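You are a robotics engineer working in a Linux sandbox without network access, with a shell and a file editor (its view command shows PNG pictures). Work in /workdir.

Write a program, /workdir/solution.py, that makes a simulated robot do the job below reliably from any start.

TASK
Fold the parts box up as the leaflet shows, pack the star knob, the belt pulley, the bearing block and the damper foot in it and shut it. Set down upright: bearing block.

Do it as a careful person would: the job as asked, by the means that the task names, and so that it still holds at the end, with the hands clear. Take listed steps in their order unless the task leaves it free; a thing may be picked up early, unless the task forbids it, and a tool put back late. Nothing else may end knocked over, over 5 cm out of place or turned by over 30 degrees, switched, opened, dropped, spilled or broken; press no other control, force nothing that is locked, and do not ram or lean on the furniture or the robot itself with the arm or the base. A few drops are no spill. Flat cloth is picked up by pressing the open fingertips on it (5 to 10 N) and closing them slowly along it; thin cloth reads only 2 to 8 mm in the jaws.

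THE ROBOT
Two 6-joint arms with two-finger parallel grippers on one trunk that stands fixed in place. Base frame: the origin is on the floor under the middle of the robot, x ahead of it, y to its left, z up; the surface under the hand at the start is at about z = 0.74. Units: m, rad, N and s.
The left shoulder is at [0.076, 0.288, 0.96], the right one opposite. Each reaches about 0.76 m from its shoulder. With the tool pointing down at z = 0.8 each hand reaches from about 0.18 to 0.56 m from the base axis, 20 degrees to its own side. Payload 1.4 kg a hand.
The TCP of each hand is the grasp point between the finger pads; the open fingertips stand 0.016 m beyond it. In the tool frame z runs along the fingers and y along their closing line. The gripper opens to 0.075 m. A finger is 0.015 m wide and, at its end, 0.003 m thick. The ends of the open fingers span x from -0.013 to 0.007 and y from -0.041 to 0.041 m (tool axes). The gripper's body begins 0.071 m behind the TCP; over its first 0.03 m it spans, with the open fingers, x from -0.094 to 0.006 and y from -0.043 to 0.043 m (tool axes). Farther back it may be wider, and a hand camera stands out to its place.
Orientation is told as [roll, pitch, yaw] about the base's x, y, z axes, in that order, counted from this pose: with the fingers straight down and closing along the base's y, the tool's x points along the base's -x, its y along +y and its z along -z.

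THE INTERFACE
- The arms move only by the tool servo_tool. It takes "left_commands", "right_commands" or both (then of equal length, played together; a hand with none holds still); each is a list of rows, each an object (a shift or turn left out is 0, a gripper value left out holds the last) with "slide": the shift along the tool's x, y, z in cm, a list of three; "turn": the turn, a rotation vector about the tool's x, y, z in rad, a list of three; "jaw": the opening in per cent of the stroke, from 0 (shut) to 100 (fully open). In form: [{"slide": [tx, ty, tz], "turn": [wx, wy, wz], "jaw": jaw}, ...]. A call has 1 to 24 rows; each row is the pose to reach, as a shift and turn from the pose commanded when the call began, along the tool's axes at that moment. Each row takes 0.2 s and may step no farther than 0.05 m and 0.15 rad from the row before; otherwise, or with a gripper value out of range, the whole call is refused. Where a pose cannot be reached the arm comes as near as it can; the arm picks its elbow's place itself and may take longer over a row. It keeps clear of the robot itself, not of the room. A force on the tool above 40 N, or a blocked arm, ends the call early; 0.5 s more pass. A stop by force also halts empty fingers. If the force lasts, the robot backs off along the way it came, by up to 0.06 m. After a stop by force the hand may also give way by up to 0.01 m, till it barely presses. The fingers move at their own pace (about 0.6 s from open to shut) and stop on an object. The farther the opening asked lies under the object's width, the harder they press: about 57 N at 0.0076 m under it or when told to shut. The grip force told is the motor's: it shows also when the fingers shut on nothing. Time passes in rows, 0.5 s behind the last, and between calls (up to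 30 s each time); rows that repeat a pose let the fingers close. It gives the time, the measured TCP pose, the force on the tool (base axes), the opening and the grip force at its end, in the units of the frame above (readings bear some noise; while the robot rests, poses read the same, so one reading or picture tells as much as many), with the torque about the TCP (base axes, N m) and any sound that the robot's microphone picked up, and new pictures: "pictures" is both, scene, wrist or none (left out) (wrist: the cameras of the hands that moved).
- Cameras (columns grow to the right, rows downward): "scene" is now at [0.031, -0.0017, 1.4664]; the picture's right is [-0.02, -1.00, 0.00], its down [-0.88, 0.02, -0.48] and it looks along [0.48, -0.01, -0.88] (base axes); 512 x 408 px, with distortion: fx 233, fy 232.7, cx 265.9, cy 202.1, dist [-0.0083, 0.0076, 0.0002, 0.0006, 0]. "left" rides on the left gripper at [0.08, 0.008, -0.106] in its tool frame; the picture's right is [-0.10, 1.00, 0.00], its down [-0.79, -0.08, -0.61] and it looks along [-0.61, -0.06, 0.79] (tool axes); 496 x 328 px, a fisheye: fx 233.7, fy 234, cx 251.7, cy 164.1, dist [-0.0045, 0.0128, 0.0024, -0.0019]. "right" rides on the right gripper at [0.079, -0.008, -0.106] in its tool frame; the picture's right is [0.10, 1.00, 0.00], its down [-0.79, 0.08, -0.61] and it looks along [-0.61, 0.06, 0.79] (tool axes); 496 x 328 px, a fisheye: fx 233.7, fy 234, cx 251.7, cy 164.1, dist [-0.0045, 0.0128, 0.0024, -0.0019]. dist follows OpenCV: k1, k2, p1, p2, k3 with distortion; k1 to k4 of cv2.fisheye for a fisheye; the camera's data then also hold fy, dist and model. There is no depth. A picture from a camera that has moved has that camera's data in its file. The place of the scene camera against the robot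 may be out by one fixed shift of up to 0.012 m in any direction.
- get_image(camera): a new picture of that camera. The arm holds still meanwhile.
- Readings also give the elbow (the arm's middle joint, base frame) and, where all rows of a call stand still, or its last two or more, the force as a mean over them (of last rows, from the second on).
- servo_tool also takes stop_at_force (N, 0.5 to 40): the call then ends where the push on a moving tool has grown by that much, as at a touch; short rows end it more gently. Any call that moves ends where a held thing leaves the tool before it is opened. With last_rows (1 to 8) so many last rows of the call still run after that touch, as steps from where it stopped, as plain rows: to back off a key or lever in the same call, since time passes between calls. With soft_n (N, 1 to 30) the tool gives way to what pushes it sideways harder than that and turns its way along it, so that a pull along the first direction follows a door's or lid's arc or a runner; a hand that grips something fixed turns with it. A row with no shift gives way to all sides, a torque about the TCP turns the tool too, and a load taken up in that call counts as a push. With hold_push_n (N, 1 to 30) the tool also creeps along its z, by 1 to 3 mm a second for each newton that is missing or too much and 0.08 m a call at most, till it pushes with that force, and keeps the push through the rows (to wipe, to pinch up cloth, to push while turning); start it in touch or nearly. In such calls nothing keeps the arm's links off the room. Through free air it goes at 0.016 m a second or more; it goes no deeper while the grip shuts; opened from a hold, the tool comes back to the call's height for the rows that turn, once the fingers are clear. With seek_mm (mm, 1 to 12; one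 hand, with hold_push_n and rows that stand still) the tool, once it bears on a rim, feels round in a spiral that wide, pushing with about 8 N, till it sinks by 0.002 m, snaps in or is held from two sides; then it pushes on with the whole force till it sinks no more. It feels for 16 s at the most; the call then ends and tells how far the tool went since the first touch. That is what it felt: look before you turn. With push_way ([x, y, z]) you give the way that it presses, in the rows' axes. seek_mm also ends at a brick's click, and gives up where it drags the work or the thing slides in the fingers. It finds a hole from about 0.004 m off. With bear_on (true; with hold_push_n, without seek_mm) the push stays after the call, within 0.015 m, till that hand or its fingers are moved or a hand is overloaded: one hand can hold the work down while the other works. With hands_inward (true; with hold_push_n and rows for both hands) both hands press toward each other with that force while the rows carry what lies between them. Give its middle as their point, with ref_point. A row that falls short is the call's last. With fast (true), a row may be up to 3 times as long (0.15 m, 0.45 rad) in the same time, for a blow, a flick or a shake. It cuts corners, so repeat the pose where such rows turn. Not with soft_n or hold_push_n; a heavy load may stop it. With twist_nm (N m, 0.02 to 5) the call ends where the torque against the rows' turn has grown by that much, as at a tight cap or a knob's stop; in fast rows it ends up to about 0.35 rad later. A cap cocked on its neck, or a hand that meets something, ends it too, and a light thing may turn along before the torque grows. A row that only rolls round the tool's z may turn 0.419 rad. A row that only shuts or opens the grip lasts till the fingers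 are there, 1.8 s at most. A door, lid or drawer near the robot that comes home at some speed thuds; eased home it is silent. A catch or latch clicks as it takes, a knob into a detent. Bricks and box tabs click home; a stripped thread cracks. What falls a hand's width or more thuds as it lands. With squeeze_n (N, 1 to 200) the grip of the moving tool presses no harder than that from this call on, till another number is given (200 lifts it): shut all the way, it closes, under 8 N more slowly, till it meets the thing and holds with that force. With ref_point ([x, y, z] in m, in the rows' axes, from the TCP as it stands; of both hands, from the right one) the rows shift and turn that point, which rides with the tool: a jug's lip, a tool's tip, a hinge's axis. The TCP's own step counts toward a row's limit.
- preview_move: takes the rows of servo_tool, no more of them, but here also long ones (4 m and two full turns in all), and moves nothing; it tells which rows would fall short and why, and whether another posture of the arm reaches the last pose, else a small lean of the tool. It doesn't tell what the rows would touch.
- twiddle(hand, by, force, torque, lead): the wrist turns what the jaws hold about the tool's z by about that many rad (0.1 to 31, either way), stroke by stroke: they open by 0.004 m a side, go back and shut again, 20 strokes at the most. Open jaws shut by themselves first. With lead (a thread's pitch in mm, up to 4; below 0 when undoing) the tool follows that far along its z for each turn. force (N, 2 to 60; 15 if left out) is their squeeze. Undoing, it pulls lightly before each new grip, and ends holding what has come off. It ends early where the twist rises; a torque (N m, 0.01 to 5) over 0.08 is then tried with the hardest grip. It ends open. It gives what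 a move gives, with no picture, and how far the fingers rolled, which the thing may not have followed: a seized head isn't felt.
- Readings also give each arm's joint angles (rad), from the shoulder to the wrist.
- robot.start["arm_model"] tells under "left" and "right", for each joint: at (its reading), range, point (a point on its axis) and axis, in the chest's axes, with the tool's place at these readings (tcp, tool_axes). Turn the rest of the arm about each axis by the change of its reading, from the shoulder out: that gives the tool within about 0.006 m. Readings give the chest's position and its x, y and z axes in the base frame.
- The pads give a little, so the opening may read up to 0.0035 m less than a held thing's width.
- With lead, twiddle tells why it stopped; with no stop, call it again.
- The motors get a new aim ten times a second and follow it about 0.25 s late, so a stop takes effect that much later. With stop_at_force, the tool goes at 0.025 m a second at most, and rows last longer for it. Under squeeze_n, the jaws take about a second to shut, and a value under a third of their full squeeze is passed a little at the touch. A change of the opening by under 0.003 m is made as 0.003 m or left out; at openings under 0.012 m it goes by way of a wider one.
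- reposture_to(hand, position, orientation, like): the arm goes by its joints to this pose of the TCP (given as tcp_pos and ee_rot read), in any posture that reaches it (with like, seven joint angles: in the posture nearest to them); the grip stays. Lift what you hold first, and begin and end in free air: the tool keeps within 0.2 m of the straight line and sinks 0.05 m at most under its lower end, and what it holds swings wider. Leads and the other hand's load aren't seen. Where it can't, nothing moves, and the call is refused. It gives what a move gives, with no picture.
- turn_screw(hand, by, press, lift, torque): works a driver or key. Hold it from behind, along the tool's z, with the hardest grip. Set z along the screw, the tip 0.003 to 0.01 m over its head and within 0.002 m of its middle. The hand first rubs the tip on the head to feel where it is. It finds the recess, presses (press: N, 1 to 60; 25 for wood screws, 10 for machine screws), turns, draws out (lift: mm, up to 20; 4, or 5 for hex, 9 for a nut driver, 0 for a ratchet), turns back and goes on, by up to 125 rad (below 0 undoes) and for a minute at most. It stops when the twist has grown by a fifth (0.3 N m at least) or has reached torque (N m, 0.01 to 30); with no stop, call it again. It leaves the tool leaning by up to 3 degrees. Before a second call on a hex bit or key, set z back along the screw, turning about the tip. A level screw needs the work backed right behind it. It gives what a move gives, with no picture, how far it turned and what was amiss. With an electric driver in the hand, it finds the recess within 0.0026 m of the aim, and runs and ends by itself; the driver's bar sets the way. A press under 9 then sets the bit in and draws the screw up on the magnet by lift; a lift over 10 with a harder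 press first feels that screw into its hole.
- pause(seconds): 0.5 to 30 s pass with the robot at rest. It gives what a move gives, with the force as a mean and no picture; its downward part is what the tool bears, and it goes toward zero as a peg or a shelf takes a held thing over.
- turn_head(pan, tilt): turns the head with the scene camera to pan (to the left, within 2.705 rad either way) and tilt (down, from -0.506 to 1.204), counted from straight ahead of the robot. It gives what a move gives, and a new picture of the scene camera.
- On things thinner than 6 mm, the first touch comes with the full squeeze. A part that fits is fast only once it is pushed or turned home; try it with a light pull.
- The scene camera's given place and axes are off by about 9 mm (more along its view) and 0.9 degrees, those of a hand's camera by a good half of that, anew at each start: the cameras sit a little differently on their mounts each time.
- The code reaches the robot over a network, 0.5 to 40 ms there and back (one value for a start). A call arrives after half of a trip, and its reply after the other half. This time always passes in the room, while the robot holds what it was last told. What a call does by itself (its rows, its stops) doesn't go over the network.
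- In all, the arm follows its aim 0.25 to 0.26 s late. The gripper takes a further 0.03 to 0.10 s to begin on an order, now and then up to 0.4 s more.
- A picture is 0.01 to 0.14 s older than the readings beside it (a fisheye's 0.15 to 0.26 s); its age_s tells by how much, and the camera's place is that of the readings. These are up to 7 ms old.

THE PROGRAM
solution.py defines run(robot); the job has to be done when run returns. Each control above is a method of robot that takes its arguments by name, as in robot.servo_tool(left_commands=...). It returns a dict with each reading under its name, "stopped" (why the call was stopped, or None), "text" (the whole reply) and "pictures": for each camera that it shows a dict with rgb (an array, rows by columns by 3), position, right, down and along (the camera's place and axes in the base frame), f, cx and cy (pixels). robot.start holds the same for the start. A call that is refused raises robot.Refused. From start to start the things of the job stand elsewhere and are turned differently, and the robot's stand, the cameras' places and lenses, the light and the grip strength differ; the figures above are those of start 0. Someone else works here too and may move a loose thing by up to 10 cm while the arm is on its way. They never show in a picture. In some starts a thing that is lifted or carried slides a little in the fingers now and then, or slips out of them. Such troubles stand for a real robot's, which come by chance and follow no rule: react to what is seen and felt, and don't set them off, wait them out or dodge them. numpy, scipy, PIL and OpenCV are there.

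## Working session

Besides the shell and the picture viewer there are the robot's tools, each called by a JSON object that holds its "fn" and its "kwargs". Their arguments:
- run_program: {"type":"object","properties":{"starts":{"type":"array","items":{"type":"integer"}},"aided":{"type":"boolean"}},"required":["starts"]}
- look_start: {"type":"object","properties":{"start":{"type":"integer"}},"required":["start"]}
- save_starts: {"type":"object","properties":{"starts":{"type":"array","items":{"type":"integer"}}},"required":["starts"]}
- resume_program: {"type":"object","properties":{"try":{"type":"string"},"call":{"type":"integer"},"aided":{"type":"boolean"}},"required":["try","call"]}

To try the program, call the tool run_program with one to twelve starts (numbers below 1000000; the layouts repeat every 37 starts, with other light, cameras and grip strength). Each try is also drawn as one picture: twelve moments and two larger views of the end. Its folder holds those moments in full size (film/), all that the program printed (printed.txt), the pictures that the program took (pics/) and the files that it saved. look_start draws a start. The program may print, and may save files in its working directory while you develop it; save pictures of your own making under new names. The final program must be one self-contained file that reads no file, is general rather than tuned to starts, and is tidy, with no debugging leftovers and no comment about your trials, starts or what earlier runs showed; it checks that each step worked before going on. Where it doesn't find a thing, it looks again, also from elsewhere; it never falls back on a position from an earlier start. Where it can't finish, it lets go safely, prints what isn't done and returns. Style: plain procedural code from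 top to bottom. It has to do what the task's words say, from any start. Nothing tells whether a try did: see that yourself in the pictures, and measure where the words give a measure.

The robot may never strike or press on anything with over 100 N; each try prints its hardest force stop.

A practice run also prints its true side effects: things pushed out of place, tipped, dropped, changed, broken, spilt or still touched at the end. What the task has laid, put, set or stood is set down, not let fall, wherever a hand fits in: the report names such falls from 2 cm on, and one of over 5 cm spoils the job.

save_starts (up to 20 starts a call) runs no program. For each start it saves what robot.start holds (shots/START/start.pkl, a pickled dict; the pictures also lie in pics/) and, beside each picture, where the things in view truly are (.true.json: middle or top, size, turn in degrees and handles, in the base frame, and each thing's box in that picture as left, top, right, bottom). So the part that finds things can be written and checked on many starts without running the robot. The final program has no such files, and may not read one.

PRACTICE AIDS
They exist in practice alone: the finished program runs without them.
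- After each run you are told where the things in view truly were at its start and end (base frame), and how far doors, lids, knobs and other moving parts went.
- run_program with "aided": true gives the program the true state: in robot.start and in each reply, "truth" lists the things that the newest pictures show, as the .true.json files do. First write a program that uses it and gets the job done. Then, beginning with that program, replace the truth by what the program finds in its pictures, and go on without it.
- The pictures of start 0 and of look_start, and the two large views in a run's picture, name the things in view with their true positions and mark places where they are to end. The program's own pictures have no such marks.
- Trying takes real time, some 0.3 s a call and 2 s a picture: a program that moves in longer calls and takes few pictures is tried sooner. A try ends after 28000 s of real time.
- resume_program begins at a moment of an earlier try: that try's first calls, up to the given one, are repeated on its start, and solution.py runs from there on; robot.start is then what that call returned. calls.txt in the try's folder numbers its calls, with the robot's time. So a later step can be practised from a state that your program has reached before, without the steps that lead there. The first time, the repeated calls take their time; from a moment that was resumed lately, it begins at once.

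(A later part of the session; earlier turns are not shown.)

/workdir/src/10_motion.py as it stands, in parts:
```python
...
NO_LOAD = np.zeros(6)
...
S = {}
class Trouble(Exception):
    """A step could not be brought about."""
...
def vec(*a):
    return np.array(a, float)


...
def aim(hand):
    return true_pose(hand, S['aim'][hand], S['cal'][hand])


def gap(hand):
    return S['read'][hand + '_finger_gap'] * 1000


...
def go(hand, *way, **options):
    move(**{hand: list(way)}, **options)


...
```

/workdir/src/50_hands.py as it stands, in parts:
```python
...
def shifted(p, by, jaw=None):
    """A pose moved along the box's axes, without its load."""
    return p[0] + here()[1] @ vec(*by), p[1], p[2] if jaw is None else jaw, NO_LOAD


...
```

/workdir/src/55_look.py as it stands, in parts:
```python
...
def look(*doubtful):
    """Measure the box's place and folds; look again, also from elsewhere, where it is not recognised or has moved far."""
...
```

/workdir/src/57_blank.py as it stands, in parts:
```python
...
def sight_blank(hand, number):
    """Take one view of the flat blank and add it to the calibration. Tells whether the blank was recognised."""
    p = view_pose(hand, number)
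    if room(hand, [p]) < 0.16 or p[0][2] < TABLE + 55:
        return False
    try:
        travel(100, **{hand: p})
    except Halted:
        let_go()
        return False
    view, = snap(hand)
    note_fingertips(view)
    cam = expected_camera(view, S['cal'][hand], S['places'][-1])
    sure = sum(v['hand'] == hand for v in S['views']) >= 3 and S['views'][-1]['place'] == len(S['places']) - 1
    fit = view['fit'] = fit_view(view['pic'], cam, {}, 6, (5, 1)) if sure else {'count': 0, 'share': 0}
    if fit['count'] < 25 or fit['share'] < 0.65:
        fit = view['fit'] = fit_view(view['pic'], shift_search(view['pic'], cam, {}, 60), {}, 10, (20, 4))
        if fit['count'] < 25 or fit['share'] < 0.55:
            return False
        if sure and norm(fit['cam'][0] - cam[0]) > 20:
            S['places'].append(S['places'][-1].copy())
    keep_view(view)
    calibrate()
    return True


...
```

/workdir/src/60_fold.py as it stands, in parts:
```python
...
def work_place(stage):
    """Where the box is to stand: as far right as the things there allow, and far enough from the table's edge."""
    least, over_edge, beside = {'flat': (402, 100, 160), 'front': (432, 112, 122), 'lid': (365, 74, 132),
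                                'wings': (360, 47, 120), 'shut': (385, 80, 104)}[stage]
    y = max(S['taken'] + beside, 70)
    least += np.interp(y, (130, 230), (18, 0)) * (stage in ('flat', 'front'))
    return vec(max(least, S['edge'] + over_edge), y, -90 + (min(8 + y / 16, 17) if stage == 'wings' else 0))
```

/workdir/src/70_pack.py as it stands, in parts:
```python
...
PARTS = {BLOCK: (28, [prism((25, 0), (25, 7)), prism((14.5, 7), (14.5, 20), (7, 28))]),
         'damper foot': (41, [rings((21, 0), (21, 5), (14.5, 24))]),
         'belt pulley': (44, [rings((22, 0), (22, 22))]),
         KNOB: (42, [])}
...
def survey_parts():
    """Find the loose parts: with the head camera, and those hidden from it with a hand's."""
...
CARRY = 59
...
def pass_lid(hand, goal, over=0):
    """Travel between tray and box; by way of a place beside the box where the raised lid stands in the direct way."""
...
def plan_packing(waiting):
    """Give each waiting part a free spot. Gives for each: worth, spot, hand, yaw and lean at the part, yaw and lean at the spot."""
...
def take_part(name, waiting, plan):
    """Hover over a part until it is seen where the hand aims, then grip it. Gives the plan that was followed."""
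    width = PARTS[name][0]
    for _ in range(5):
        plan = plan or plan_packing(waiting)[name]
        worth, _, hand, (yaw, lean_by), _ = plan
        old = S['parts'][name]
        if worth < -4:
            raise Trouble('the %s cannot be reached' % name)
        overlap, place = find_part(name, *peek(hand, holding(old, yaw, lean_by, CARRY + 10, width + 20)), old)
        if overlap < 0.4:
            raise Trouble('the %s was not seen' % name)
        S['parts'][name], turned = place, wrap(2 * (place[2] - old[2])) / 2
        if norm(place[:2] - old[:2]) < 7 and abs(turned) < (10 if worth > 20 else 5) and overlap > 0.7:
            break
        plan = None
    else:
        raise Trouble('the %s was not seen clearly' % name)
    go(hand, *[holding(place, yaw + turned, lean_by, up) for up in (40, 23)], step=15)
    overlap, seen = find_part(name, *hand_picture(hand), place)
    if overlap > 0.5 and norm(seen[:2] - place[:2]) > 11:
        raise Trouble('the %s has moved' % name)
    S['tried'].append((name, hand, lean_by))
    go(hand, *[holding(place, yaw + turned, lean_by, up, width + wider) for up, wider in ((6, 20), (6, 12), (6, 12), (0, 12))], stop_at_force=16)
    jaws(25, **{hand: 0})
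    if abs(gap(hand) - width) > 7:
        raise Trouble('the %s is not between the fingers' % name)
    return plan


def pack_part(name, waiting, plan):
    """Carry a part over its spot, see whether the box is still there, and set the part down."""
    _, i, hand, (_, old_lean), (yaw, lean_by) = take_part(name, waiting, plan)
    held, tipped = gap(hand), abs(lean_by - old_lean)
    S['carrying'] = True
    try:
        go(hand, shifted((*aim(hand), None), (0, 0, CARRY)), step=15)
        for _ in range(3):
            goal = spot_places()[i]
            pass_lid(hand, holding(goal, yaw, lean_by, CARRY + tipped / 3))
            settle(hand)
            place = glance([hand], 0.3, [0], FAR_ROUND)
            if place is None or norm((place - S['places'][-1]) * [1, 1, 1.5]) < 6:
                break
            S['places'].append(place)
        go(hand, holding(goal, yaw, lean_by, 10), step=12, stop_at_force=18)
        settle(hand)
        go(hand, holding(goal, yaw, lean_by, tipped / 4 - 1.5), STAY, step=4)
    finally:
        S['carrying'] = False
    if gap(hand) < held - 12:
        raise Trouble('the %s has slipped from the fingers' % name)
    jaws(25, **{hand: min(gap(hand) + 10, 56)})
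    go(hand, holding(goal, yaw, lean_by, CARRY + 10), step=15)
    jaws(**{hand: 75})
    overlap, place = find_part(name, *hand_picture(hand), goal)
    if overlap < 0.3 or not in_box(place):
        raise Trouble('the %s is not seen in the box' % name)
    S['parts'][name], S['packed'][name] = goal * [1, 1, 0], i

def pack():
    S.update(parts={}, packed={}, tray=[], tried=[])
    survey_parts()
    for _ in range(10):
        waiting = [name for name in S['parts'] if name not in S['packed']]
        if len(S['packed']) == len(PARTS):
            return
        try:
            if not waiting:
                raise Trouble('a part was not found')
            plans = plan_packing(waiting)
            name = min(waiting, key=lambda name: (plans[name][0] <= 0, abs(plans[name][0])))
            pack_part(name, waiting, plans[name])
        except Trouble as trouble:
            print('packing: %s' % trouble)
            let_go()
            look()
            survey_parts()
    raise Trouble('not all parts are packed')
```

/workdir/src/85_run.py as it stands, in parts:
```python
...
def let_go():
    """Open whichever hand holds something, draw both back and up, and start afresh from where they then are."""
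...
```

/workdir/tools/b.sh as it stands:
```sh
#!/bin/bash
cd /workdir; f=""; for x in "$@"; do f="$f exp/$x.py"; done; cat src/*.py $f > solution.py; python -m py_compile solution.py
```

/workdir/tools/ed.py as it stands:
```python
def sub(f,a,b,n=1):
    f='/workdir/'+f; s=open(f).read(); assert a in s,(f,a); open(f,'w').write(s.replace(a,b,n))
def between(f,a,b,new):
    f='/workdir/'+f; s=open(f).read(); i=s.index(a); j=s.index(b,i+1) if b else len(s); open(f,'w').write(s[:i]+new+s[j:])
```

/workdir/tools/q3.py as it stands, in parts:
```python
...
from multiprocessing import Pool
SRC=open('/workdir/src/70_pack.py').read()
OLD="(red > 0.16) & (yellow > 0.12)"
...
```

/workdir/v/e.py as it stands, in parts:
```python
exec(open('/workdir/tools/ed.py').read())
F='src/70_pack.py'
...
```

```bash
cd /workdir; cp -r src old/src_136; python - <<'E'
exec(open('/workdir/tools/ed.py').read())
sub('src/60_fold.py',"""{'flat': (402, 100, 160), 'front': (432, 112, 122), 'lid': (365, 74, 132),
                                'wings': (360, 47, 120), 'shut': (385, 80, 104)}""","""{'flat': (402, 100, 157), 'front': (432, 112, 119), 'lid': (365, 74, 129),
                                'wings': (360, 47, 117), 'shut': (385, 80, 101)}""")
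sub('src/70_pack.py',"        if worth < -4:\n","        if worth < -4 - 4 * S['setbacks']:\n")
sub('src/70_pack.py',"    for _ in range(10):\n        waiting","    for S['setbacks'] in range(10):\n        waiting")
between('src/70_pack.py',"def pack():",None,'''def pack():
    S.update(parts={}, packed={}, tray=[], tried=[], setbacks=0)
    survey_parts()
    while len(S['packed']) < len(PARTS):
        waiting = [name for name in S['parts'] if name not in S['packed']]
        try:
            if not waiting:
                raise Trouble('a part was not found')
            plans = plan_packing(waiting)
            name = min(waiting, key=lambda name: (plans[name][0] <= 0, abs(plans[name][0])))
            pack_part(name, waiting, plans[name])
        except Trouble as trouble:
            print('packing: %s' % trouble)
            S['setbacks'] += 1
            if S['setbacks'] > 6:
                raise Trouble('not all parts are packed')
            let_go()
            look()
            survey_parts()
''')
sub('src/70_pack.py','''def pack_part(name, waiting, plan):''','''def put_back(hand, home):
    """Set a part that is still between the fingers down where it was taken."""
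    p, R = aim(hand)
    go(hand, (vec(*p[:2], max(p[2], home[0][2] + CARRY)), R, None, NO_LOAD), step=15)
    pass_lid(hand, shifted(home, (0, 0, CARRY)))
    go(hand, shifted(home, (0, 0, 10)), home, step=8, stop_at_force=18)


def pack_part(name, waiting, plan):''')
sub('src/70_pack.py','''    held, tipped = gap(hand), abs(lean_by - old_lean)
''','''    held, home, tipped = gap(hand), (*aim(hand), None, NO_LOAD), abs(lean_by - old_lean)
''')
sub('src/70_pack.py','''        go(hand, shifted((*aim(hand), None), (0, 0, CARRY)), step=15)''','''        go(hand, shifted(home, (0, 0, CARRY)), step=15)''')
sub('src/70_pack.py','''step=4)
    finally:
''','''step=4)
    except Halted:
        if gap(hand) > held - 5:
            put_back(hand, home)
        raise
    finally:
''')
E
tools/b.sh r0 r1; grep -n "left the tool" -B3 -A8 runs/136_start160/trace.txt | cut -c1-200 | head -60
```

```text
248-245 plan star knob [ 35.   2. 120. -20. 315. -20.] [('star knob', 'right', -20)]
249-246 pack_part:6 R[263,106,72] e1,0,0 F0,1,-2 g43     
250-247 pass_lid:13 R[-7,-10,71] e0,0,1 F-3,5,-2 g43     
251:248 pass_lid:13 R[-43,-26,72] e-1,0,0 F0,-1,1 g28    STOP stopped in row 4 (right hand): the held thing left the tool; the comma 
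252-249 jaws<let_go:6 L[-420,-55,204] e0,0,-0 F2,-1,-1 g74 R[-45,-26,72] e-1,0,1 F0,-2,-1 g28     
253-250 let_go:9 R[-31,-17,145] e0,-1,1 F-2,3,-0 g28     
254-251 anchor:4     
255-252 anchor:4     
256-253 travel<views_from:4 L[-58,113,186] e2,0,1 F-1,-3,-1 g74 R[75,93,171] e0,0,-2 F-1,4,1 g75     
257-254 anchor:4     
258-255 anchor:4     
259-256 snap<views_from:10 L[-58,113,186] e1,-1,-0 F-2,-2,-1 g74 R[75,93,171] e0,0,0 F0,2,0 g75     
--
358-333 take_part:23 R[367,162,12] e-1,-1,1 F0,0,1 g53     
359-334 jaws<take_part:24 R[367,162,12] e1,1,2 F-1,1,5 g40     
360-334 plan damper foot [ 39.   1. 345.  28.   0.  28.] [('damper foot', 'right', 28)]
361:335 pack_part:6 R[367,162,71] e-1,1,-16 F1,1,-2 g21    STOP stopped in row 3 (right hand): the held thing left the tool; the comma 
362-336 jaws<let_go:6 L[-421,-56,203] e0,0,-0 F2,0,-1 g75 R[366,163,55] e0,0,1 F-1,-1,-1 g21     
363-337 let_go:9 R[355,143,126] e1,0,0 F1,0,-0 g21     
364-338 anchor:4     
365-339 anchor:4     
366-340 travel<views_from:4 L[-58,113,186] e-1,2,0 F-1,-4,-1 g75 R[75,93,171] e-1,-1,1 F2,-5,-1 g75     
367-341 anchor:4     
368-342 anchor:4     
369-343 snap<views_from:10 L[-58,113,186] e1,0,0 F-1,-4,-2 g75 R[75,93,171] e-1,0,0 F1,-4,-1 g75     
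```

{"fn": "run_program", "kwargs": {"starts": [161,162,163,164,165,166,167,168,169,170], "aided": true}}

```text
start 161: the program ran to its end; ended at 884 s after 381 calls; force stops 0; side effects: none; picture: runs/137_start161/film.png
truly, at the start (base frame, m): parts box middle [0.42, 0.145, 0.741], turned -125.0 degrees; star knob middle [0.428, -0.105, 0.756], turned 175.0 degrees; parts box inside top [0.421, 0.144, 0.743], turned -125.0 degrees; belt pulley middle [0.356, -0.099, 0.755], turned 175.0 degrees; bearing block middle [0.42, -0.203, 0.758], turned -95.0 degrees; damper foot middle [0.348, -0.197, 0.756], turned 175.0 degrees; parts box right front ear middle [0.279, 0.113, 0.741], turned to -0.0 degrees (shut 90.0, open 0.0); parts box right side middle [0.357, 0.057, 0.741], turned to 0.0 degrees (shut 90.0, open 0.0); parts box front wall middle [0.344, 0.199, 0.741], turned to -0.0 degrees (shut 90.0, open 0.0); parts box wall top middle [0.323, 0.214, 0.741], turned to -0.0 degrees (shut 90.0, open 0.0); parts box inner wall middle [0.304, 0.228, 0.741], turned to 0.0 degrees (shut 90.0, open 0.0); parts box right back ear middle [0.433, 0.004, 0.741], turned to 0.0 degrees (shut 90.0, open 0.0); parts box back wall middle [0.496, 0.091, 0.741], turned to -0.0 degrees (shut 90.0, open 0.0); order tray middle [0.388, -0.152, 0.747], turned 175.0 degrees; parts box left front ear middle [0.405, 0.288, 0.741], turned to -0.0 degrees (shut 90.0, open 0.0); parts box left side middle [0.482, 0.233, 0.741], turned to 0.0 degrees (shut 90.0, open 0.0)
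truly, at the end (base frame, m): parts box inside top [0.391, 0.075, 0.743], turned -88.0 degrees; folded blue t-shirt middle [0.405, 0.545, 0.771], turned -89.0 degrees; blue t-shirt middle [0.438, -0.399, 0.777], its own corners (two of the hem, then the upper outer ends) [[0.414, -0.428, 0.745], [0.425, -0.369, 0.745], [0.408, -0.31, 0.745], [0.484, -0.445, 0.745]], the middle of its top edge [0.452, -0.372, 0.804], 19% lying open; folded blue t-shirt middle [0.415, 0.55, 0.75], turned -91.0 degrees; shirt basket middle [0.43, -0.39, 0.77], turned -90.0 degrees; parts box left side middle [0.386, 0.162, 0.763], turned to 90.5 degrees (shut 90.0, open 0.0); parts box left lid wing middle [0.389, 0.158, 0.765], turned to 87.6 degrees (shut 90.0, open 0.0); order tray middle [0.39, -0.151, 0.747], turned 175.0 degrees; parts box wall top middle [0.32, 0.073, 0.785], turned to 89.5 degrees (shut 90.0, open 0.0)
truly, parts that move: parts box right front ear turns from 90 (shut) to 0 (open) degrees: -0 at the start, -31.8 to 148.1 on the way, 89.6 at the end; parts box right side turns from 90 (shut) to 0 (open) degrees: 0 at the start, 0 to 147.5 on the way, 90.5 at the end; parts box front wall turns from 90 (shut) to 0 (open) degrees: -0 at the start, -0 to 90.7 on the way, 89.3 at the end; parts box wall top turns from 90 (shut) to 0 (open) degrees: -0 at the start, -0 to 97.6 on the way, 89.5 at the end; parts box inner wall turns from 90 (shut) to 0 (open) degrees: 0 at the start, 0 to 108.7 on the way, 89.6 at the end; parts box right back ear turns from 90 (shut) to 0 (open) degrees: 0 at the start, -31.8 to 151.9 on the way, 89.6 at the end; parts box back wall turns from 90 (shut) to 0 (open) degrees: -0 at the start, -0.9 to 90.6 on the way, 90 at the end;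 parts box left front ear turns from 90 (shut) to 0 (open) degrees: -0 at the start, -33 to 146.1 on the way, 89.6 at the end
drag [ 4  3 -2]; err [-8.9 -2.  -0.1] edge 208 taken -42
62:; 73:RS14; 84:LS12; 94:LS87 LBE-15 LFE-15; 104:RS86 RBE-14 RFE-14; 115:RS79 RFE87; 126:LS77 LFE86; 141:RS87 LS87 FW22; 162:FW89 IW88 WT91; 177:LBE90; 192:RBE89; 239:LS92 BW39 LW58 RW62 FL66; 264:bea r-20 [-3  4] ; 288:bel l12 [-4 -7] ; 312:dam r12 [ 0 -1] ; 332:sta r0 [3 4] t23; 336:; 348:; 380:BW90 LID93 LW88 RW88 FL87; The box is folded, packed and shut.

start 162: the program ran to its end; ended at 1083 s after 449 calls; force stops 0; side effects: none; picture: runs/137_start162/film.png
truly, at the start (base frame, m): parts box middle [0.453, 0.13, 0.741], turned 33.0 degrees; star knob middle [0.326, -0.096, 0.756], turned -95.0 degrees; parts box inside top [0.452, 0.131, 0.743], turned 33.0 degrees; belt pulley middle [0.32, -0.168, 0.755], turned -95.0 degrees; bearing block middle [0.424, -0.105, 0.758], turned -5.0 degrees; damper foot middle [0.418, -0.177, 0.756], turned -95.0 degrees; parts box left back ear middle [0.312, 0.149, 0.741], turned to 0.0 degrees (shut 90.0, open 0.0); parts box left side middle [0.362, 0.071, 0.741], turned to 0.0 degrees (shut 90.0, open 0.0); parts box left lid wing middle [0.27, 0.231, 0.741], turned to 0.0 degrees (shut 90.0, open 0.0); parts box back wall middle [0.402, 0.208, 0.741], turned to -0.0 degrees (shut 90.0, open 0.0); order tray middle [0.373, -0.137, 0.747], turned -95.0 degrees; parts box left front ear middle [0.414, -0.009, 0.741], turned to -0.0 degrees (shut 90.0, open 0.0); parts box lid middle [0.354, 0.282, 0.741], turned to 0.0 degrees (shut 90.0, open 0.0); parts box front wall middle [0.503, 0.051, 0.741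], turned to -0.0 degrees (shut 90.0, open 0.0); parts box wall top middle [0.517, 0.03, 0.741], turned to -0.0 degrees (shut 90.0, open 0.0); parts box right back ear middle [0.493, 0.266, 0.741], turned to 0.0 degrees (shut 90.0, open 0.0)
truly, at the end (base frame, m): parts box inside top [0.388, 0.083, 0.743], turned -86.0 degrees; folded blue t-shirt middle [0.405, 0.545, 0.771], turned -89.0 degrees; blue t-shirt middle [0.438, -0.399, 0.777], its own corners (two of the hem, then the upper outer ends) [[0.414, -0.428, 0.745], [0.425, -0.369, 0.745], [0.408, -0.31, 0.745], [0.484, -0.445, 0.745]], the middle of its top edge [0.452, -0.372, 0.804], 19% lying open; folded blue t-shirt middle [0.415, 0.549, 0.75], turned -91.0 degrees; shirt basket middle [0.43, -0.39, 0.77], turned -90.0 degrees; parts box left side middle [0.381, 0.169, 0.763], turned to 89.9 degrees (shut 90.0, open 0.0); parts box left lid wing middle [0.384, 0.165, 0.765], turned to 87.5 degrees (shut 90.0, open 0.0); order tray middle [0.373, -0.137, 0.747], turned -95.0 degrees; parts box wall top middle [0.318, 0.078, 0.785], turned to 88.6 degrees (shut 90.0, open 0.0)
truly, parts that move: parts box left back ear turns from 90 (shut) to 0 (open) degrees: 0 at the start, -35.1 to 150 on the way, 89.9 at the end; parts box left side turns from 90 (shut) to 0 (open) degrees: 0 at the start, 0 to 148.2 on the way, 89.9 at the end; parts box left lid wing turns from 90 (shut) to 0 (open) degrees: 0 at the start, 0 to 111.4 on the way, 87.5 at the end; parts box back wall turns from 90 (shut) to 0 (open) degrees: -0 at the start, -0.9 to 90.6 on the way, 90.5 at the end; parts box left front ear turns from 90 (shut) to 0 (open) degrees: -0 at the start, -35.1 to 143 on the way, 89.6 at the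 end; parts box lid turns from 90 (shut) to 0 (open) degrees: 0 at the start, 0 to 92.4 on the way, 92.4 at the end; parts box front wall turns from 90 (shut) to 0 (open) degrees: -0 at the start, -0 to 90.7 on the way, 89.3 at the end; parts box wall top turns from 90 (shut) to 0 (open) degrees: -0 at the start, -0 to 97.9 on the way, 88.6 at the end
miss r 0; miss r 1; miss r 2; miss r 3; miss r 0; miss r 1; miss r 2; miss r 3; miss r 0; miss r 1; drag [12 14 11]; drag [20 15 13]; miss l 0; drag [-26  -4  16]; drag [-3  7  4]; err [-4.7 -6.5 -0.7] edge 209 taken -54
127:; 138:RS13; 149:LS12; 159:LS87 LBE-16 LFE-16; 169:RS86 RBE-12 RFE-13; 180:RS79 RFE88; 191:LS79 LFE84; 206:RS86 LS87 FW22; 227:LFE90 FW89 IW88 WT91; 242:LBE88; 257:RBE85; 304:BW35 LID7 LW61 RW62 FL63 d[-10  -3   0]; 329:bel r-20 [2 2] ; 353:sta r36 [-1 -3] ; 377:dam r0 [-1  2] ; 400:bea r28 [1 2] ; 404:; 416:; 448:RBE90 BW90 LID92 LW88 RW88 FL88; The box is folded, packed and shut.

start 163: the program ran to its end; ended at 871 s after 375 calls; force stops 0; side effects: none; picture: runs/137_start163/film.png
truly, at the start (base frame, m): parts box middle [0.46, 0.16, 0.741], turned -116.0 degrees; star knob middle [0.453, -0.139, 0.756], turned 82.0 degrees; parts box inside top [0.461, 0.16, 0.743], turned -116.0 degrees; belt pulley middle [0.462, -0.067, 0.755], turned 82.0 degrees; bearing block middle [0.355, -0.125, 0.758], turned 172.0 degrees; damper foot middle [0.365, -0.054, 0.756], turned 82.0 degrees; parts box front wall middle [0.376, 0.201, 0.741], turned to -0.0 degrees (shut 90.0, open 0.0); parts box wall top middle [0.353, 0.212, 0.741], turned to -0.0 degrees (shut 90.0, open 0.0); parts box right front ear middle [0.327, 0.105, 0.741], turned to -0.0 degrees (shut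 90.0, open 0.0); parts box inner wall middle [0.331, 0.223, 0.741], turned to 0.0 degrees (shut 90.0, open 0.0); order tray middle [0.408, -0.096, 0.747], turned 82.0 degrees; parts box right side middle [0.412, 0.063, 0.741], turned to 0.0 degrees (shut 90.0, open 0.0); parts box left front ear middle [0.421, 0.299, 0.741], turned to -0.0 degrees (shut 90.0, open 0.0); parts box left side middle [0.507, 0.258, 0.741], turned to 0.0 degrees (shut 90.0, open 0.0); blue t-shirt middle [0.488, -0.349, 0.777], its own corners (two of the hem, then the upper outer ends) [[0.464, -0.378, 0.745], [0.475, -0.319, 0.745], [0.458, -0.26, 0.745], [0.534, -0.395, 0.745]], the middle of its top edge [0.502, -0.322, 0.804], 19% lying open; parts box back wall middle [0.544, 0.12, 0.741], turned to -0.0 degrees (shut 90.0, open 0.0)
truly, at the end (base frame, m): parts box inside top [0.385, 0.099, 0.743], turned -87.0 degrees; folded blue t-shirt middle [0.455, 0.595, 0.771], turned -89.0 degrees; blue t-shirt middle [0.488, -0.349, 0.777], its own corners (two of the hem, then the upper outer ends) [[0.464, -0.378, 0.745], [0.475, -0.319, 0.745], [0.458, -0.26, 0.745], [0.534, -0.395, 0.745]], the middle of its top edge [0.502, -0.322, 0.804], 19% lying open; folded blue t-shirt middle [0.465, 0.599, 0.75], turned -91.0 degrees; shirt basket middle [0.48, -0.34, 0.77], turned -90.0 degrees; parts box left side middle [0.379, 0.185, 0.763], turned to 90.5 degrees (shut 90.0, open 0.0); parts box wall top middle [0.315, 0.096, 0.785], turned to 89.3 degrees (shut 90.0, open 0.0); parts box front wall middle [0.312, 0.096, 0.763], turned to 89.3 degrees (shut 90.0, open 0.0); parts box lid middle [0.388, 0.099, 0.781], turned to 92.6 degrees (shut 90.0, open 0.0)
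truly, parts that move: parts box front wall turns from 90 (shut) to 0 (open) degrees: -0 at the start, -0 to 90.8 on the way, 89.3 at the end; parts box wall top turns from 90 (shut) to 0 (open) degrees: -0 at the start, -0 to 97.7 on the way, 89.3 at the end; parts box right front ear turns from 90 (shut) to 0 (open) degrees: -0 at the start, -33.3 to 148.5 on the way, 89.5 at the end; parts box inner wall turns from 90 (shut) to 0 (open) degrees: 0 at the start, 0 to 102.7 on the way, 89.7 at the end; parts box right side turns from 90 (shut) to 0 (open) degrees: 0 at the start, 0 to 147.8 on the way, 90.2 at the end; parts box left front ear turns from 90 (shut) to 0 (open) degrees: -0 at the start, -18.9 to 144.5 on the way, 89.6 at the end; parts box left side turns from 90 (shut) to 0 (open) degrees: 0 at the start, 0 to 142.8 on the way, 90.5 at the end; parts box back wall turns from 90 (shut) to 0 (open) degrees: -0 at the start, -0.7 to 90.6 on the way, 90.2 at the end
drag [10  7 -3]; err [-2.3 -1.1 -0.2] edge 260 taken -12
61:; 72:RS9; 83:RS13(8) LS12; 93:LS84 LBE-6(-15) LFE-6; 103:RS87 RBE-15 RFE-15; 114:RS78 RFE87; 125:LS76 LFE85; 140:RS87 LS84 FW22; 161:LS89 LFE90 FW89 IW88 WT91; 176:LBE87; 191:RBE87; 238:BW38 LW61 RW62 FL67; 261:bea l28 [ 0 -2] ; 281:dam l12 [-2 -1] ; 302:sta r12 [-1 -2] ; 326:bel l28 [-3 -4] ; 330:; 342:LID5; 374:BW94 LID93 LW88 RW88 FL88(99) s0.42; The box is folded, packed and shut.

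start 164: the program ran to its end; ended at 855 s after 372 calls; force stops 0; side effects: none; picture: runs/137_start164/film.png
truly, at the start (base frame, m): parts box middle [0.382, 0.118, 0.741], turned -110.0 degrees; star knob middle [0.29, -0.195, 0.756], turned 65.0 degrees; parts box inside top [0.383, 0.117, 0.743], turned -110.0 degrees; belt pulley middle [0.32, -0.129, 0.755], turned 65.0 degrees; bearing block middle [0.201, -0.154, 0.758], turned 155.0 degrees; damper foot middle [0.231, -0.088, 0.756], turned 65.0 degrees; parts box right side middle [0.345, 0.016, 0.741], turned to 0.0 degrees (shut 90.0, open 0.0); parts box right front ear middle [0.255, 0.048, 0.741], turned to -0.0 degrees (shut 90.0, open 0.0); parts box front wall middle [0.294, 0.149, 0.741], turned to -0.0 degrees (shut 90.0, open 0.0); parts box wall top middle [0.27, 0.158, 0.741], turned to -0.0 degrees (shut 90.0, open 0.0); order tray middle [0.26, -0.141, 0.747], turned 65.0 degrees; parts box inner wall middle [0.247, 0.166, 0.741], turned to 0.0 degrees (shut 90.0, open 0.0); blue t-shirt middle [0.338, -0.399, 0.777], its own corners (two of the hem, then the upper outer ends) [[0.314, -0.428, 0.745], [0.325, -0.369, 0.745], [0.308, -0.31, 0.745], [0.384, -0.445, 0.745]], the middle of its top edge [0.352, -0.372, 0.804], 19% lying open; parts box right back ear middle [0.432, -0.015, 0.741], turned to 0.0 degrees (shut 90.0, open 0.0); parts box back wall middle [0.469, 0.086, 0.741], turned to -0.0 degrees (shut 90.0, open 0.0); shirt basket middle [0.33, -0.39, 0.77], turned -90.0 degrees
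truly, at the end (base frame, m): parts box inside top [0.39, 0.079, 0.743], turned -87.0 degrees; folded blue t-shirt middle [0.305, 0.545, 0.771], turned -89.0 degrees; blue t-shirt middle [0.338, -0.399, 0.777], its own corners (two of the hem, then the upper outer ends) [[0.314, -0.428, 0.745], [0.325, -0.369, 0.745], [0.308, -0.31, 0.745], [0.384, -0.445, 0.745]], the middle of its top edge [0.352, -0.372, 0.804], 19% lying open; shirt basket middle [0.33, -0.39, 0.77], turned -90.0 degrees; folded blue t-shirt middle [0.315, 0.549, 0.75], turned -91.0 degrees; box leaflet middle [0.573, 0.529, 0.873], turned -89.0 degrees; order tray middle [0.26, -0.141, 0.747], turned 65.0 degrees; parts box left side middle [0.384, 0.165, 0.763], turned to 90.4 degrees (shut 90.0, open 0.0); parts box left lid wing middle [0.388, 0.162, 0.765], turned to 87.6 degrees (shut 90.0, open 0.0); parts box wall top middle [0.32, 0.076, 0.785], turned to 89.2 degrees (shut 90.0, open 0.0)
truly, parts that move: parts box right side turns from 90 (shut) to 0 (open) degrees: 0 at the start, 0 to 147.4 on the way, 89.7 at the end; parts box right front ear turns from 90 (shut) to 0 (open) degrees: -0 at the start, -31.3 to 149.4 on the way, 89.5 at the end; parts box front wall turns from 90 (shut) to 0 (open) degrees: -0 at the start, -0 to 90.6 on the way, 89.3 at the end; parts box wall top turns from 90 (shut) to 0 (open) degrees: -0 at the start, -0 to 97.6 on the way, 89.2 at the end; parts box inner wall turns from 90 (shut) to 0 (open) degrees: 0 at the start, 0 to 108.5 on the way, 89.8 at the end; parts box right back ear turns from 90 (shut) to 0 (open) degrees: 0 at the start, -31.2 to 144.5 on the way, 89.6 at the end; parts box back wall turns from 90 (shut) to 0 (open) degrees: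 -0 at the start, -0.8 to 90.6 on the way, 90 at the end; parts box left front ear turns from 90 (shut) to 0 (open) degrees: -0 at the start, -29.3 to 148.5 on the way, 89.6 at the end
drag [2 3 0]; miss l 5; err [-8.5 -5.2 -0.5] edge 184 taken -42
59:; 70:RS13; 81:LS12; 91:LS86(81) LBE-13 LFE-13; 101:RS86 RBE-14 RFE-14; 112:RS79 RFE88; 123:LS78 LFE87; 138:RS87 LS87 FW23; 159:FW89 IW88 WT91; 174:LBE87; 189:RBE85(90); 236:RBE92 LS92 BW38 LID19 LW61 RW62 FL57; 262:bea r-20 [-2 -3] ; 275:glance0.37; 283:dam r-20 [ 1 -2] ; 303:sta r28 [ 1 -5] ; 315:glance0.39; 323:bel r12 [ 0 -3] ; 327:RBE85(92); 339:; 371:RBE90(94) BW90 LID93 LW88 RW88(95) FL87; The box is folded, packed and shut.

start 165: the program ran to its end; ended at 951 s after 409 calls; force stops 0; side effects: none; picture: runs/137_start165/film.png
truly, at the start (base frame, m): parts box middle [0.307, 0.092, 0.741], turned -118.0 degrees; star knob middle [0.309, -0.159, 0.756], turned -98.0 degrees; parts box inside top [0.308, 0.091, 0.743], turned -118.0 degrees; belt pulley middle [0.299, -0.23, 0.755], turned -98.0 degrees; bearing block middle [0.406, -0.173, 0.758], turned -8.0 degrees; damper foot middle [0.396, -0.244, 0.756], turned -98.0 degrees; parts box right side middle [0.256, -0.004, 0.741], turned to 0.0 degrees (shut 90.0, open 0.0); parts box right front ear middle [0.172, 0.041, 0.741], turned to -0.0 degrees (shut 90.0, open 0.0); parts box front wall middle [0.224, 0.135, 0.741], turned to -0.0 degrees (shut 90.0, open 0.0); parts box right back ear middle [0.338, -0.047, 0.741], turned to 0.0 degrees (shut 90.0, open 0.0); parts box wall top middle [0.202, 0.147, 0.741], turned to -0.0 degrees (shut 90.0, open 0.0); parts box back wall middle [0.389, 0.048, 0.741], turned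 to -0.0 degrees (shut 90.0, open 0.0); parts box inner wall middle [0.18, 0.158, 0.741], turned to -0.0 degrees (shut 90.0, open 0.0); order tray middle [0.354, -0.201, 0.747], turned -98.0 degrees; parts box left side middle [0.357, 0.188, 0.741], turned to 0.0 degrees (shut 90.0, open 0.0); parts box left front ear middle [0.273, 0.232, 0.741], turned to -0.0 degrees (shut 90.0, open 0.0)
truly, at the end (base frame, m): parts box inside top [0.385, 0.078, 0.743], turned -87.0 degrees; folded blue t-shirt middle [0.355, 0.495, 0.771], turned -89.0 degrees; blue t-shirt middle [0.388, -0.449, 0.777], its own corners (two of the hem, then the upper outer ends) [[0.364, -0.478, 0.745], [0.375, -0.419, 0.745], [0.358, -0.36, 0.745], [0.434, -0.495, 0.745]], the middle of its top edge [0.402, -0.422, 0.804], 19% lying open; shirt basket middle [0.38, -0.44, 0.77], turned -90.0 degrees; folded blue t-shirt middle [0.365, 0.499, 0.75], turned -91.0 degrees; order tray middle [0.354, -0.201, 0.747], turned -98.0 degrees; parts box left side middle [0.379, 0.164, 0.763], turned to 90.0 degrees (shut 90.0, open 0.0); parts box left lid wing middle [0.382, 0.161, 0.765], turned to 87.5 degrees (shut 90.0, open 0.0); parts box wall top middle [0.315, 0.075, 0.785], turned to 88.9 degrees (shut 90.0, open 0.0)
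truly, parts that move: parts box right side turns from 90 (shut) to 0 (open) degrees: 0 at the start, 0 to 145.8 on the way, 89.9 at the end; parts box right front ear turns from 90 (shut) to 0 (open) degrees: -0 at the start, -27.1 to 149.4 on the way, 89.5 at the end; parts box front wall turns from 90 (shut) to 0 (open) degrees: -0 at the start, -0 to 90.8 on the way, 89.3 at the end; parts box right back ear turns from 90 (shut) to 0 (open) degrees: 0 at the start, -27.1 to 143.8 on the way, 89.9 at the end; parts box wall top turns from 90 (shut) to 0 (open) degrees: -0 at the start, -0 to 97.8 on the way, 88.9 at the end; parts box back wall turns from 90 (shut) to 0 (open) degrees: -0 at the start, -0.9 to 90.6 on the way, 90.5 at the end; parts box inner wall turns from 90 (shut) to 0 (open) degrees: -0 at the start, -0 to 105.3 on the way, 90.2 at the end; parts box left side turns from 90 (shut) to 0 (open) degrees: 0 at the start, 0 to 146.9 on the way, 90 at the end
miss r 2; miss l 0; miss l 1; miss l 2; miss l 3; drag [-35  32 -19]; drag [-5 13 -2]; err [-3.8 -5.2 -0.8] edge 177 taken -123
89:; 100:RS8; 111:LS12; 121:LS86 LBE-13 LFE-13; 131:RS86 RBE-12 RFE-12; 142:RS76 RFE88; 153:LS77 LFE85; 168:RS86 LS86 FW21; 189:LFE90 FW89 IW88 WT91; 204:LBE87; 219:RBE84; 266:LS91 BW37 LW62 RW62 FL66; 291:bel r-20 [1 3] ; 314:sta r-12 [3 0] ; 337:dam r36 [1 3] ; 360:bea r28 [-1  2] ; 364:; 376:LID5; 408:RBE90(99) BW93 LID92 LW88 RW88 FL88; The box is folded, packed and shut.

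start 166: the program ran to its end; ended at 841 s after 364 calls; force stops 0; side effects: none; picture: runs/137_start166/film.png
truly, at the start (base frame, m): parts box middle [0.4, 0.189, 0.741], turned -98.0 degrees; star knob middle [0.342, -0.006, 0.756], turned -93.0 degrees; parts box inside top [0.401, 0.189, 0.743], turned -98.0 degrees; belt pulley middle [0.338, -0.078, 0.755], turned -93.0 degrees; bearing block middle [0.44, -0.011, 0.758], turned -3.0 degrees; damper foot middle [0.436, -0.083, 0.756], turned -93.0 degrees; parts box front wall middle [0.307, 0.202, 0.741], turned to -0.0 degrees (shut 90.0, open 0.0); parts box wall top middle [0.283, 0.205, 0.741], turned to -0.0 degrees (shut 90.0, open 0.0); parts box inner wall middle [0.258, 0.209, 0.741], turned to 0.0 degrees (shut 90.0, open 0.0); parts box right front ear middle [0.291, 0.095, 0.741], turned to -0.0 degrees (shut 90.0, open 0.0); order tray middle [0.39, -0.044, 0.747], turned -93.0 degrees; blue t-shirt middle [0.388, -0.299, 0.777], its own corners (two of the hem, then the upper outer ends) [[0.364, -0.328, 0.745], [0.375, -0.269, 0.745], [0.358, -0.21, 0.745], [0.434, -0.345, 0.745]], the middle of its top edge [0.402, -0.272, 0.804], 19% lying open; parts box right side middle [0.385, 0.082, 0.741], turned to 0.0 degrees (shut 90.0, open 0.0); shirt basket middle [0.38, -0.29, 0.77], turned -90.0 degrees; parts box left front ear middle [0.32, 0.309, 0.741], turned to -0.0 degrees (shut 90.0, open 0.0); parts box left side middle [0.414, 0.296, 0.741], turned to 0.0 degrees (shut 90.0, open 0.0)
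truly, at the end (base frame, m): parts box inside top [0.388, 0.143, 0.743], turned -87.0 degrees; folded blue t-shirt middle [0.355, 0.645, 0.771], turned -89.0 degrees; blue t-shirt middle [0.388, -0.299, 0.777], its own corners (two of the hem, then the upper outer ends) [[0.364, -0.328, 0.745], [0.375, -0.269, 0.745], [0.358, -0.21, 0.745], [0.434, -0.345, 0.745]], the middle of its top edge [0.402, -0.272, 0.804], 19% lying open; shirt basket middle [0.38, -0.29, 0.77], turned -90.0 degrees; folded blue t-shirt middle [0.365, 0.649, 0.75], turned -91.0 degrees; parts box left side middle [0.381, 0.229, 0.763], turned to 90.0 degrees (shut 90.0, open 0.0); parts box left lid wing middle [0.384, 0.226, 0.765], turned to 87.5 degrees (shut 90.0, open 0.0); parts box wall top middle [0.318, 0.139, 0.785], turned to 88.8 degrees (shut 90.0, open 0.0); parts box front wall middle [0.314, 0.139, 0.763], turned to 89.3 degrees (shut 90.0, open 0.0); parts box lid middle [0.391, 0.143, 0.782], turned to 92.2 degrees (shut 90.0, open 0.0)
truly, parts that move: parts box front wall turns from 90 (shut) to 0 (open) degrees: -0 at the start, -0 to 90.8 on the way, 89.3 at the end; parts box wall top turns from 90 (shut) to 0 (open) degrees: -0 at the start, -0 to 90.6 on the way, 88.8 at the end; parts box inner wall turns from 90 (shut) to 0 (open) degrees: 0 at the start, 0 to 109.1 on the way, 90.2 at the end; parts box right front ear turns from 90 (shut) to 0 (open) degrees: -0 at the start, -28.8 to 146.4 on the way, 89.5 at the end; parts box right side turns from 90 (shut) to 0 (open) degrees: 0 at the start, 0 to 146.8 on the way, 89.3 at the end; parts box left front ear turns from 90 (shut) to 0 (open) degrees: -0 at the start, -28.3 to 145.4 on the way, 89.5 at the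 end; parts box left side turns from 90 (shut) to 0 (open) degrees: 0 at the start, 0 to 146.7 on the way, 90 at the end; parts box left back ear turns from 90 (shut) to 0 (open) degrees: 0 at the start, -28.3 to 151 on the way, 89.7 at the end
drag [0 4 1]; miss r 7; err [-3.2 -6.4 -0.5] edge 180 taken 30
59:; 70:RS13; 81:RS18 LS12; 91:LS86 LBE-13 LFE-13; 101:RS86 RBE-13 RFE-13; 112:RS79 RFE86; 123:LS78 LFE85; 138:RS86 LS86 FW21; 156:FW89 IW88 WT91; 171:LBE89; 186:RBE83; 233:LS92 BW40 LW62 RW60 FL64; 255:dam l28 [ 2 -4] ; 275:bel l0 [0 0] ; 295:bea l28 [-1 -3] ; 315:sta l12 [0 2] ; 319:LFE90; 331:; 363:RBE90 BW90 LID92 LW88(93) RW87 FL88; The box is folded, packed and shut.

start 167: the program ran to its end; ended at 848 s after 370 calls; force stops 0; side effects: none; picture: runs/137_start167/film.png
truly, at the start (base frame, m): parts box middle [0.413, 0.128, 0.741], turned -105.0 degrees; star knob middle [0.404, -0.122, 0.756], turned -79.0 degrees; parts box inside top [0.414, 0.127, 0.743], turned -105.0 degrees; belt pulley middle [0.418, -0.193, 0.755], turned -79.0 degrees; bearing block middle [0.501, -0.104, 0.758], turned 11.0 degrees; damper foot middle [0.514, -0.175, 0.756], turned -79.0 degrees; order tray middle [0.46, -0.149, 0.747], turned -79.0 degrees; parts box right front ear middle [0.292, 0.049, 0.741], turned to -0.0 degrees (shut 90.0, open 0.0); parts box inner wall middle [0.275, 0.166, 0.741], turned to -0.0 degrees (shut 90.0, open 0.0); parts box wall top middle [0.299, 0.159, 0.741], turned to -0.0 degrees (shut 90.0, open 0.0); parts box right side middle [0.384, 0.024, 0.741], turned to 0.0 degrees (shut 90.0, open 0.0); parts box front wall middle [0.323, 0.153, 0.741], turned to -0.0 degrees (shut 90.0, open 0.0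); parts box right back ear middle [0.473, -0.001, 0.741], turned to 0.0 degrees (shut 90.0, open 0.0); blue t-shirt middle [0.488, -0.399, 0.777], its own corners (two of the hem, then the upper outer ends) [[0.464, -0.428, 0.745], [0.475, -0.369, 0.745], [0.458, -0.31, 0.745], [0.534, -0.445, 0.745]], the middle of its top edge [0.502, -0.372, 0.804], 19% lying open; shirt basket middle [0.48, -0.39, 0.77], turned -90.0 degrees; parts box right lid wing middle [0.564, -0.016, 0.741], turned to 0.0 degrees (shut 90.0, open 0.0)
truly, at the end (base frame, m): parts box inside top [0.389, 0.078, 0.743], turned -87.0 degrees; folded blue t-shirt middle [0.455, 0.545, 0.771], turned -89.0 degrees; blue t-shirt middle [0.488, -0.399, 0.777], its own corners (two of the hem, then the upper outer ends) [[0.464, -0.428, 0.745], [0.475, -0.369, 0.745], [0.458, -0.31, 0.745], [0.534, -0.445, 0.745]], the middle of its top edge [0.502, -0.372, 0.804], 19% lying open; folded blue t-shirt middle [0.465, 0.549, 0.75], turned -91.0 degrees; shirt basket middle [0.48, -0.39, 0.77], turned -90.0 degrees; parts box left side middle [0.383, 0.165, 0.763], turned to 89.7 degrees (shut 90.0, open 0.0); parts box left lid wing middle [0.386, 0.161, 0.765], turned to 87.5 degrees (shut 90.0, open 0.0); parts box wall top middle [0.319, 0.074, 0.785], turned to 88.7 degrees (shut 90.0, open 0.0)
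truly, parts that move: parts box right front ear turns from 90 (shut) to 0 (open) degrees: -0 at the start, -34.5 to 147.2 on the way, 89.5 at the end; parts box inner wall turns from 90 (shut) to 0 (open) degrees: -0 at the start, -0 to 108.6 on the way, 90.3 at the end; parts box wall top turns from 90 (shut) to 0 (open) degrees: -0 at the start, -0 to 97.6 on the way, 88.7 at the end; parts box right side turns from 90 (shut) to 0 (open) degrees: 0 at the start, 0 to 148.1 on the way, 89.6 at the end; parts box front wall turns from 90 (shut) to 0 (open) degrees: -0 at the start, -0 to 90.7 on the way, 89.3 at the end; parts box right back ear turns from 90 (shut) to 0 (open) degrees: 0 at the start, -34.4 to 142.1 on the way, 89.6 at the end; parts box right lid wing turns from 90 (shut) to 0 (open) degrees: 0 at the start, -0.8 to 113.5 on the way, 87.5 at the end; parts box left front ear turns from 90 (shut) to 0 (open) degrees: -0 at the start, -39.1 to 145.1 on the way, 89.5 at the end
drag [ 3  9 -1]; err [-6.  -5.6 -0.2] edge 256 taken -63
61:; 72:RS13; 83:LS12; 93:LS87 LBE-18 LFE-18; 103:RS87 RBE-15 RFE-15; 114:RS78 RFE86; 125:LS80 LFE85; 140:RS87 LS88 FW21; 158:FW89 IW88 WT91; 173:LBE89; 188:RBE83; 235:BW38 LW59 RW63 FL68; 258:sta r-20 [4 0] ; 278:dam r36 [-1 -1] ; 298:bel r0 [ 1 -2] ; 321:bea r28 [0 0] ; 325:LFE90; 337:; 369:RBE90 BW92 LID92 LW88 RW88(96) FL88; The box is folded, packed and shut.

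start 168: the program ran to its end; ended at 893 s after 379 calls; force stops 0; side effects: none; picture: runs/137_start168/film.png
truly, at the start (base frame, m): parts box middle [0.499, 0.235, 0.741], turned -88.0 degrees; star knob middle [0.513, -0.096, 0.756], turned 74.0 degrees; parts box inside top [0.501, 0.235, 0.743], turned -88.0 degrees; belt pulley middle [0.533, -0.027, 0.755], turned 74.0 degrees; bearing block middle [0.419, -0.069, 0.758], turned 164.0 degrees; damper foot middle [0.439, 0.0, 0.756], turned 74.0 degrees; parts box inner wall middle [0.356, 0.23, 0.741], turned to 0.0 degrees (shut 90.0, open 0.0); parts box wall top middle [0.381, 0.231, 0.741], turned to -0.0 degrees (shut 90.0, open 0.0); parts box front wall middle [0.406, 0.231, 0.741], turned to -0.0 degrees (shut 90.0, open 0.0); parts box left front ear middle [0.4, 0.339, 0.741], turned to -0.0 degrees (shut 90.0, open 0.0); parts box right front ear middle [0.407, 0.123, 0.741], turned to -0.0 degrees (shut 90.0, open 0.0); parts box left side middle [0.495, 0.343, 0.741], turned to 0.0 degrees (shut 90.0, open 0.0); parts box right side middle [0.503, 0.127, 0.741], turned to 0.0 degrees (shut 90.0, open 0.0); blue t-shirt middle [0.488, -0.299, 0.777], its own corners (two of the hem, then the upper outer ends) [[0.464, -0.328, 0.745], [0.475, -0.269, 0.745], [0.458, -0.21, 0.745], [0.534, -0.345, 0.745]], the middle of its top edge [0.502, -0.272, 0.804], 19% lying open; parts box back wall middle [0.592, 0.238, 0.741], turned to -0.0 degrees (shut 90.0, open 0.0); shirt basket middle [0.48, -0.29, 0.77], turned -90.0 degrees
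truly, at the end (base frame, m): parts box inside top [0.384, 0.151, 0.743], turned -88.0 degrees; parts box left side middle [0.379, 0.237, 0.763], turned to 89.8 degrees (shut 90.0, open 0.0); folded blue t-shirt middle [0.455, 0.645, 0.771], turned -89.0 degrees; parts box left lid wing middle [0.382, 0.233, 0.765], turned to 87.5 degrees (shut 90.0, open 0.0); blue t-shirt middle [0.488, -0.299, 0.777], its own corners (two of the hem, then the upper outer ends) [[0.464, -0.328, 0.745], [0.475, -0.269, 0.745], [0.458, -0.21, 0.745], [0.534, -0.345, 0.745]], the middle of its top edge [0.502, -0.272, 0.804], 19% lying open; folded blue t-shirt middle [0.465, 0.65, 0.75], turned -91.0 degrees; shirt basket middle [0.48, -0.29, 0.77], turned -90.0 degrees; parts box wall top middle [0.314, 0.148, 0.785], turned to 89.1 degrees (shut 90.0, open 0.0); parts box front wall middle [0.311, 0.148, 0.763], turned to 89.3 degrees (shut 90.0, open 0.0); parts box lid middle [0.387, 0.151, 0.781], turned to 92.6 degrees (shut 90.0, open 0.0)
truly, parts that move: parts box inner wall turns from 90 (shut) to 0 (open) degrees: 0 at the start, 0 to 105.5 on the way, 90 at the end; parts box wall top turns from 90 (shut) to 0 (open) degrees: -0 at the start, -0 to 97.9 on the way, 89.1 at the end; parts box front wall turns from 90 (shut) to 0 (open) degrees: -0 at the start, -0 to 90.7 on the way, 89.3 at the end; parts box left front ear turns from 90 (shut) to 0 (open) degrees: -0 at the start, -28.4 to 142.5 on the way, 89.5 at the end; parts box right front ear turns from 90 (shut) to 0 (open) degrees: -0 at the start, -31.7 to 149.4 on the way, 89.5 at the end; parts box left side turns from 90 (shut) to 0 (open) degrees: 0 at the start, 0 to 146.7 on the way, 89.8 at the end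; parts box right side turns from 90 (shut) to 0 (open) degrees: 0 at the start, 0 to 147.5 on the way, 90.1 at the end; parts box back wall turns from 90 (shut) to 0 (open) degrees: -0 at the start, -0.9 to 90.6 on the way, 90.3 at the end
drag [ 8  9 -1]; drag [-3  5  1]; miss r 7; err [ 2.9 -6.  -0.5] edge 261 taken 42
66:; 77:RS13; 88:RS18 LS12; 98:LS86 LBE-13 LFE-13; 108:RS86 RBE-14 RFE-14; 119:RS79 RFE88; 130:LS77 LFE84; 145:RS87 LS86 FW19; 165:LFE90 FW89 IW89 WT90; 180:LBE92; 195:RBE85; 242:LS92 BW39 LW59 RW62 FL68; 264:sta r20 [1 1] ; 285:dam l0 [ 0 -2] ; 306:bel r36 [0 2] ; 330:bea l28 [ 0 -6] ; 334:; 346:; 378:BW94 LID93 LW88 RW88 FL88; The box is folded, packed and shut.

start 169: the program ran to its end; ended at 1097 s after 507 calls; force stops 0; side effects: order knob was dropped, not set down; star knob was let fall 6 cm into its place; picture: runs/137_start169/film.png
truly, at the start (base frame, m): parts box middle [0.425, 0.156, 0.741], turned -101.0 degrees; star knob middle [0.524, -0.111, 0.756], turned 114.0 degrees; parts box inside top [0.426, 0.156, 0.743], turned -101.0 degrees; belt pulley middle [0.495, -0.045, 0.755], turned 114.0 degrees; bearing block middle [0.435, -0.15, 0.758], turned -156.0 degrees; damper foot middle [0.406, -0.085, 0.756], turned 114.0 degrees; parts box right front ear middle [0.311, 0.068, 0.741], turned to -0.0 degrees (shut 90.0, open 0.0); parts box front wall middle [0.333, 0.173, 0.741], turned to -0.0 degrees (shut 90.0, open 0.0); parts box wall top middle [0.309, 0.178, 0.741], turned to -0.0 degrees (shut 90.0, open 0.0); parts box inner wall middle [0.285, 0.183, 0.741], turned to 0.0 degrees (shut 90.0, open 0.0); parts box right side middle [0.404, 0.05, 0.741], turned to 0.0 degrees (shut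 90.0, open 0.0); blue t-shirt middle [0.388, -0.349, 0.777], its own corners (two of the hem, then the upper outer ends) [[0.364, -0.378, 0.745], [0.375, -0.319, 0.745], [0.358, -0.26, 0.745], [0.434, -0.395, 0.745]], the middle of its top edge [0.402, -0.322, 0.804], 19% lying open; shirt basket middle [0.38, -0.34, 0.77], turned -90.0 degrees; order tray middle [0.464, -0.098, 0.747], turned 114.0 degrees; parts box left front ear middle [0.351, 0.28, 0.741], turned to -0.0 degrees (shut 90.0, open 0.0); parts box right back ear middle [0.495, 0.033, 0.741], turned to 0.0 degrees (shut 90.0, open 0.0)
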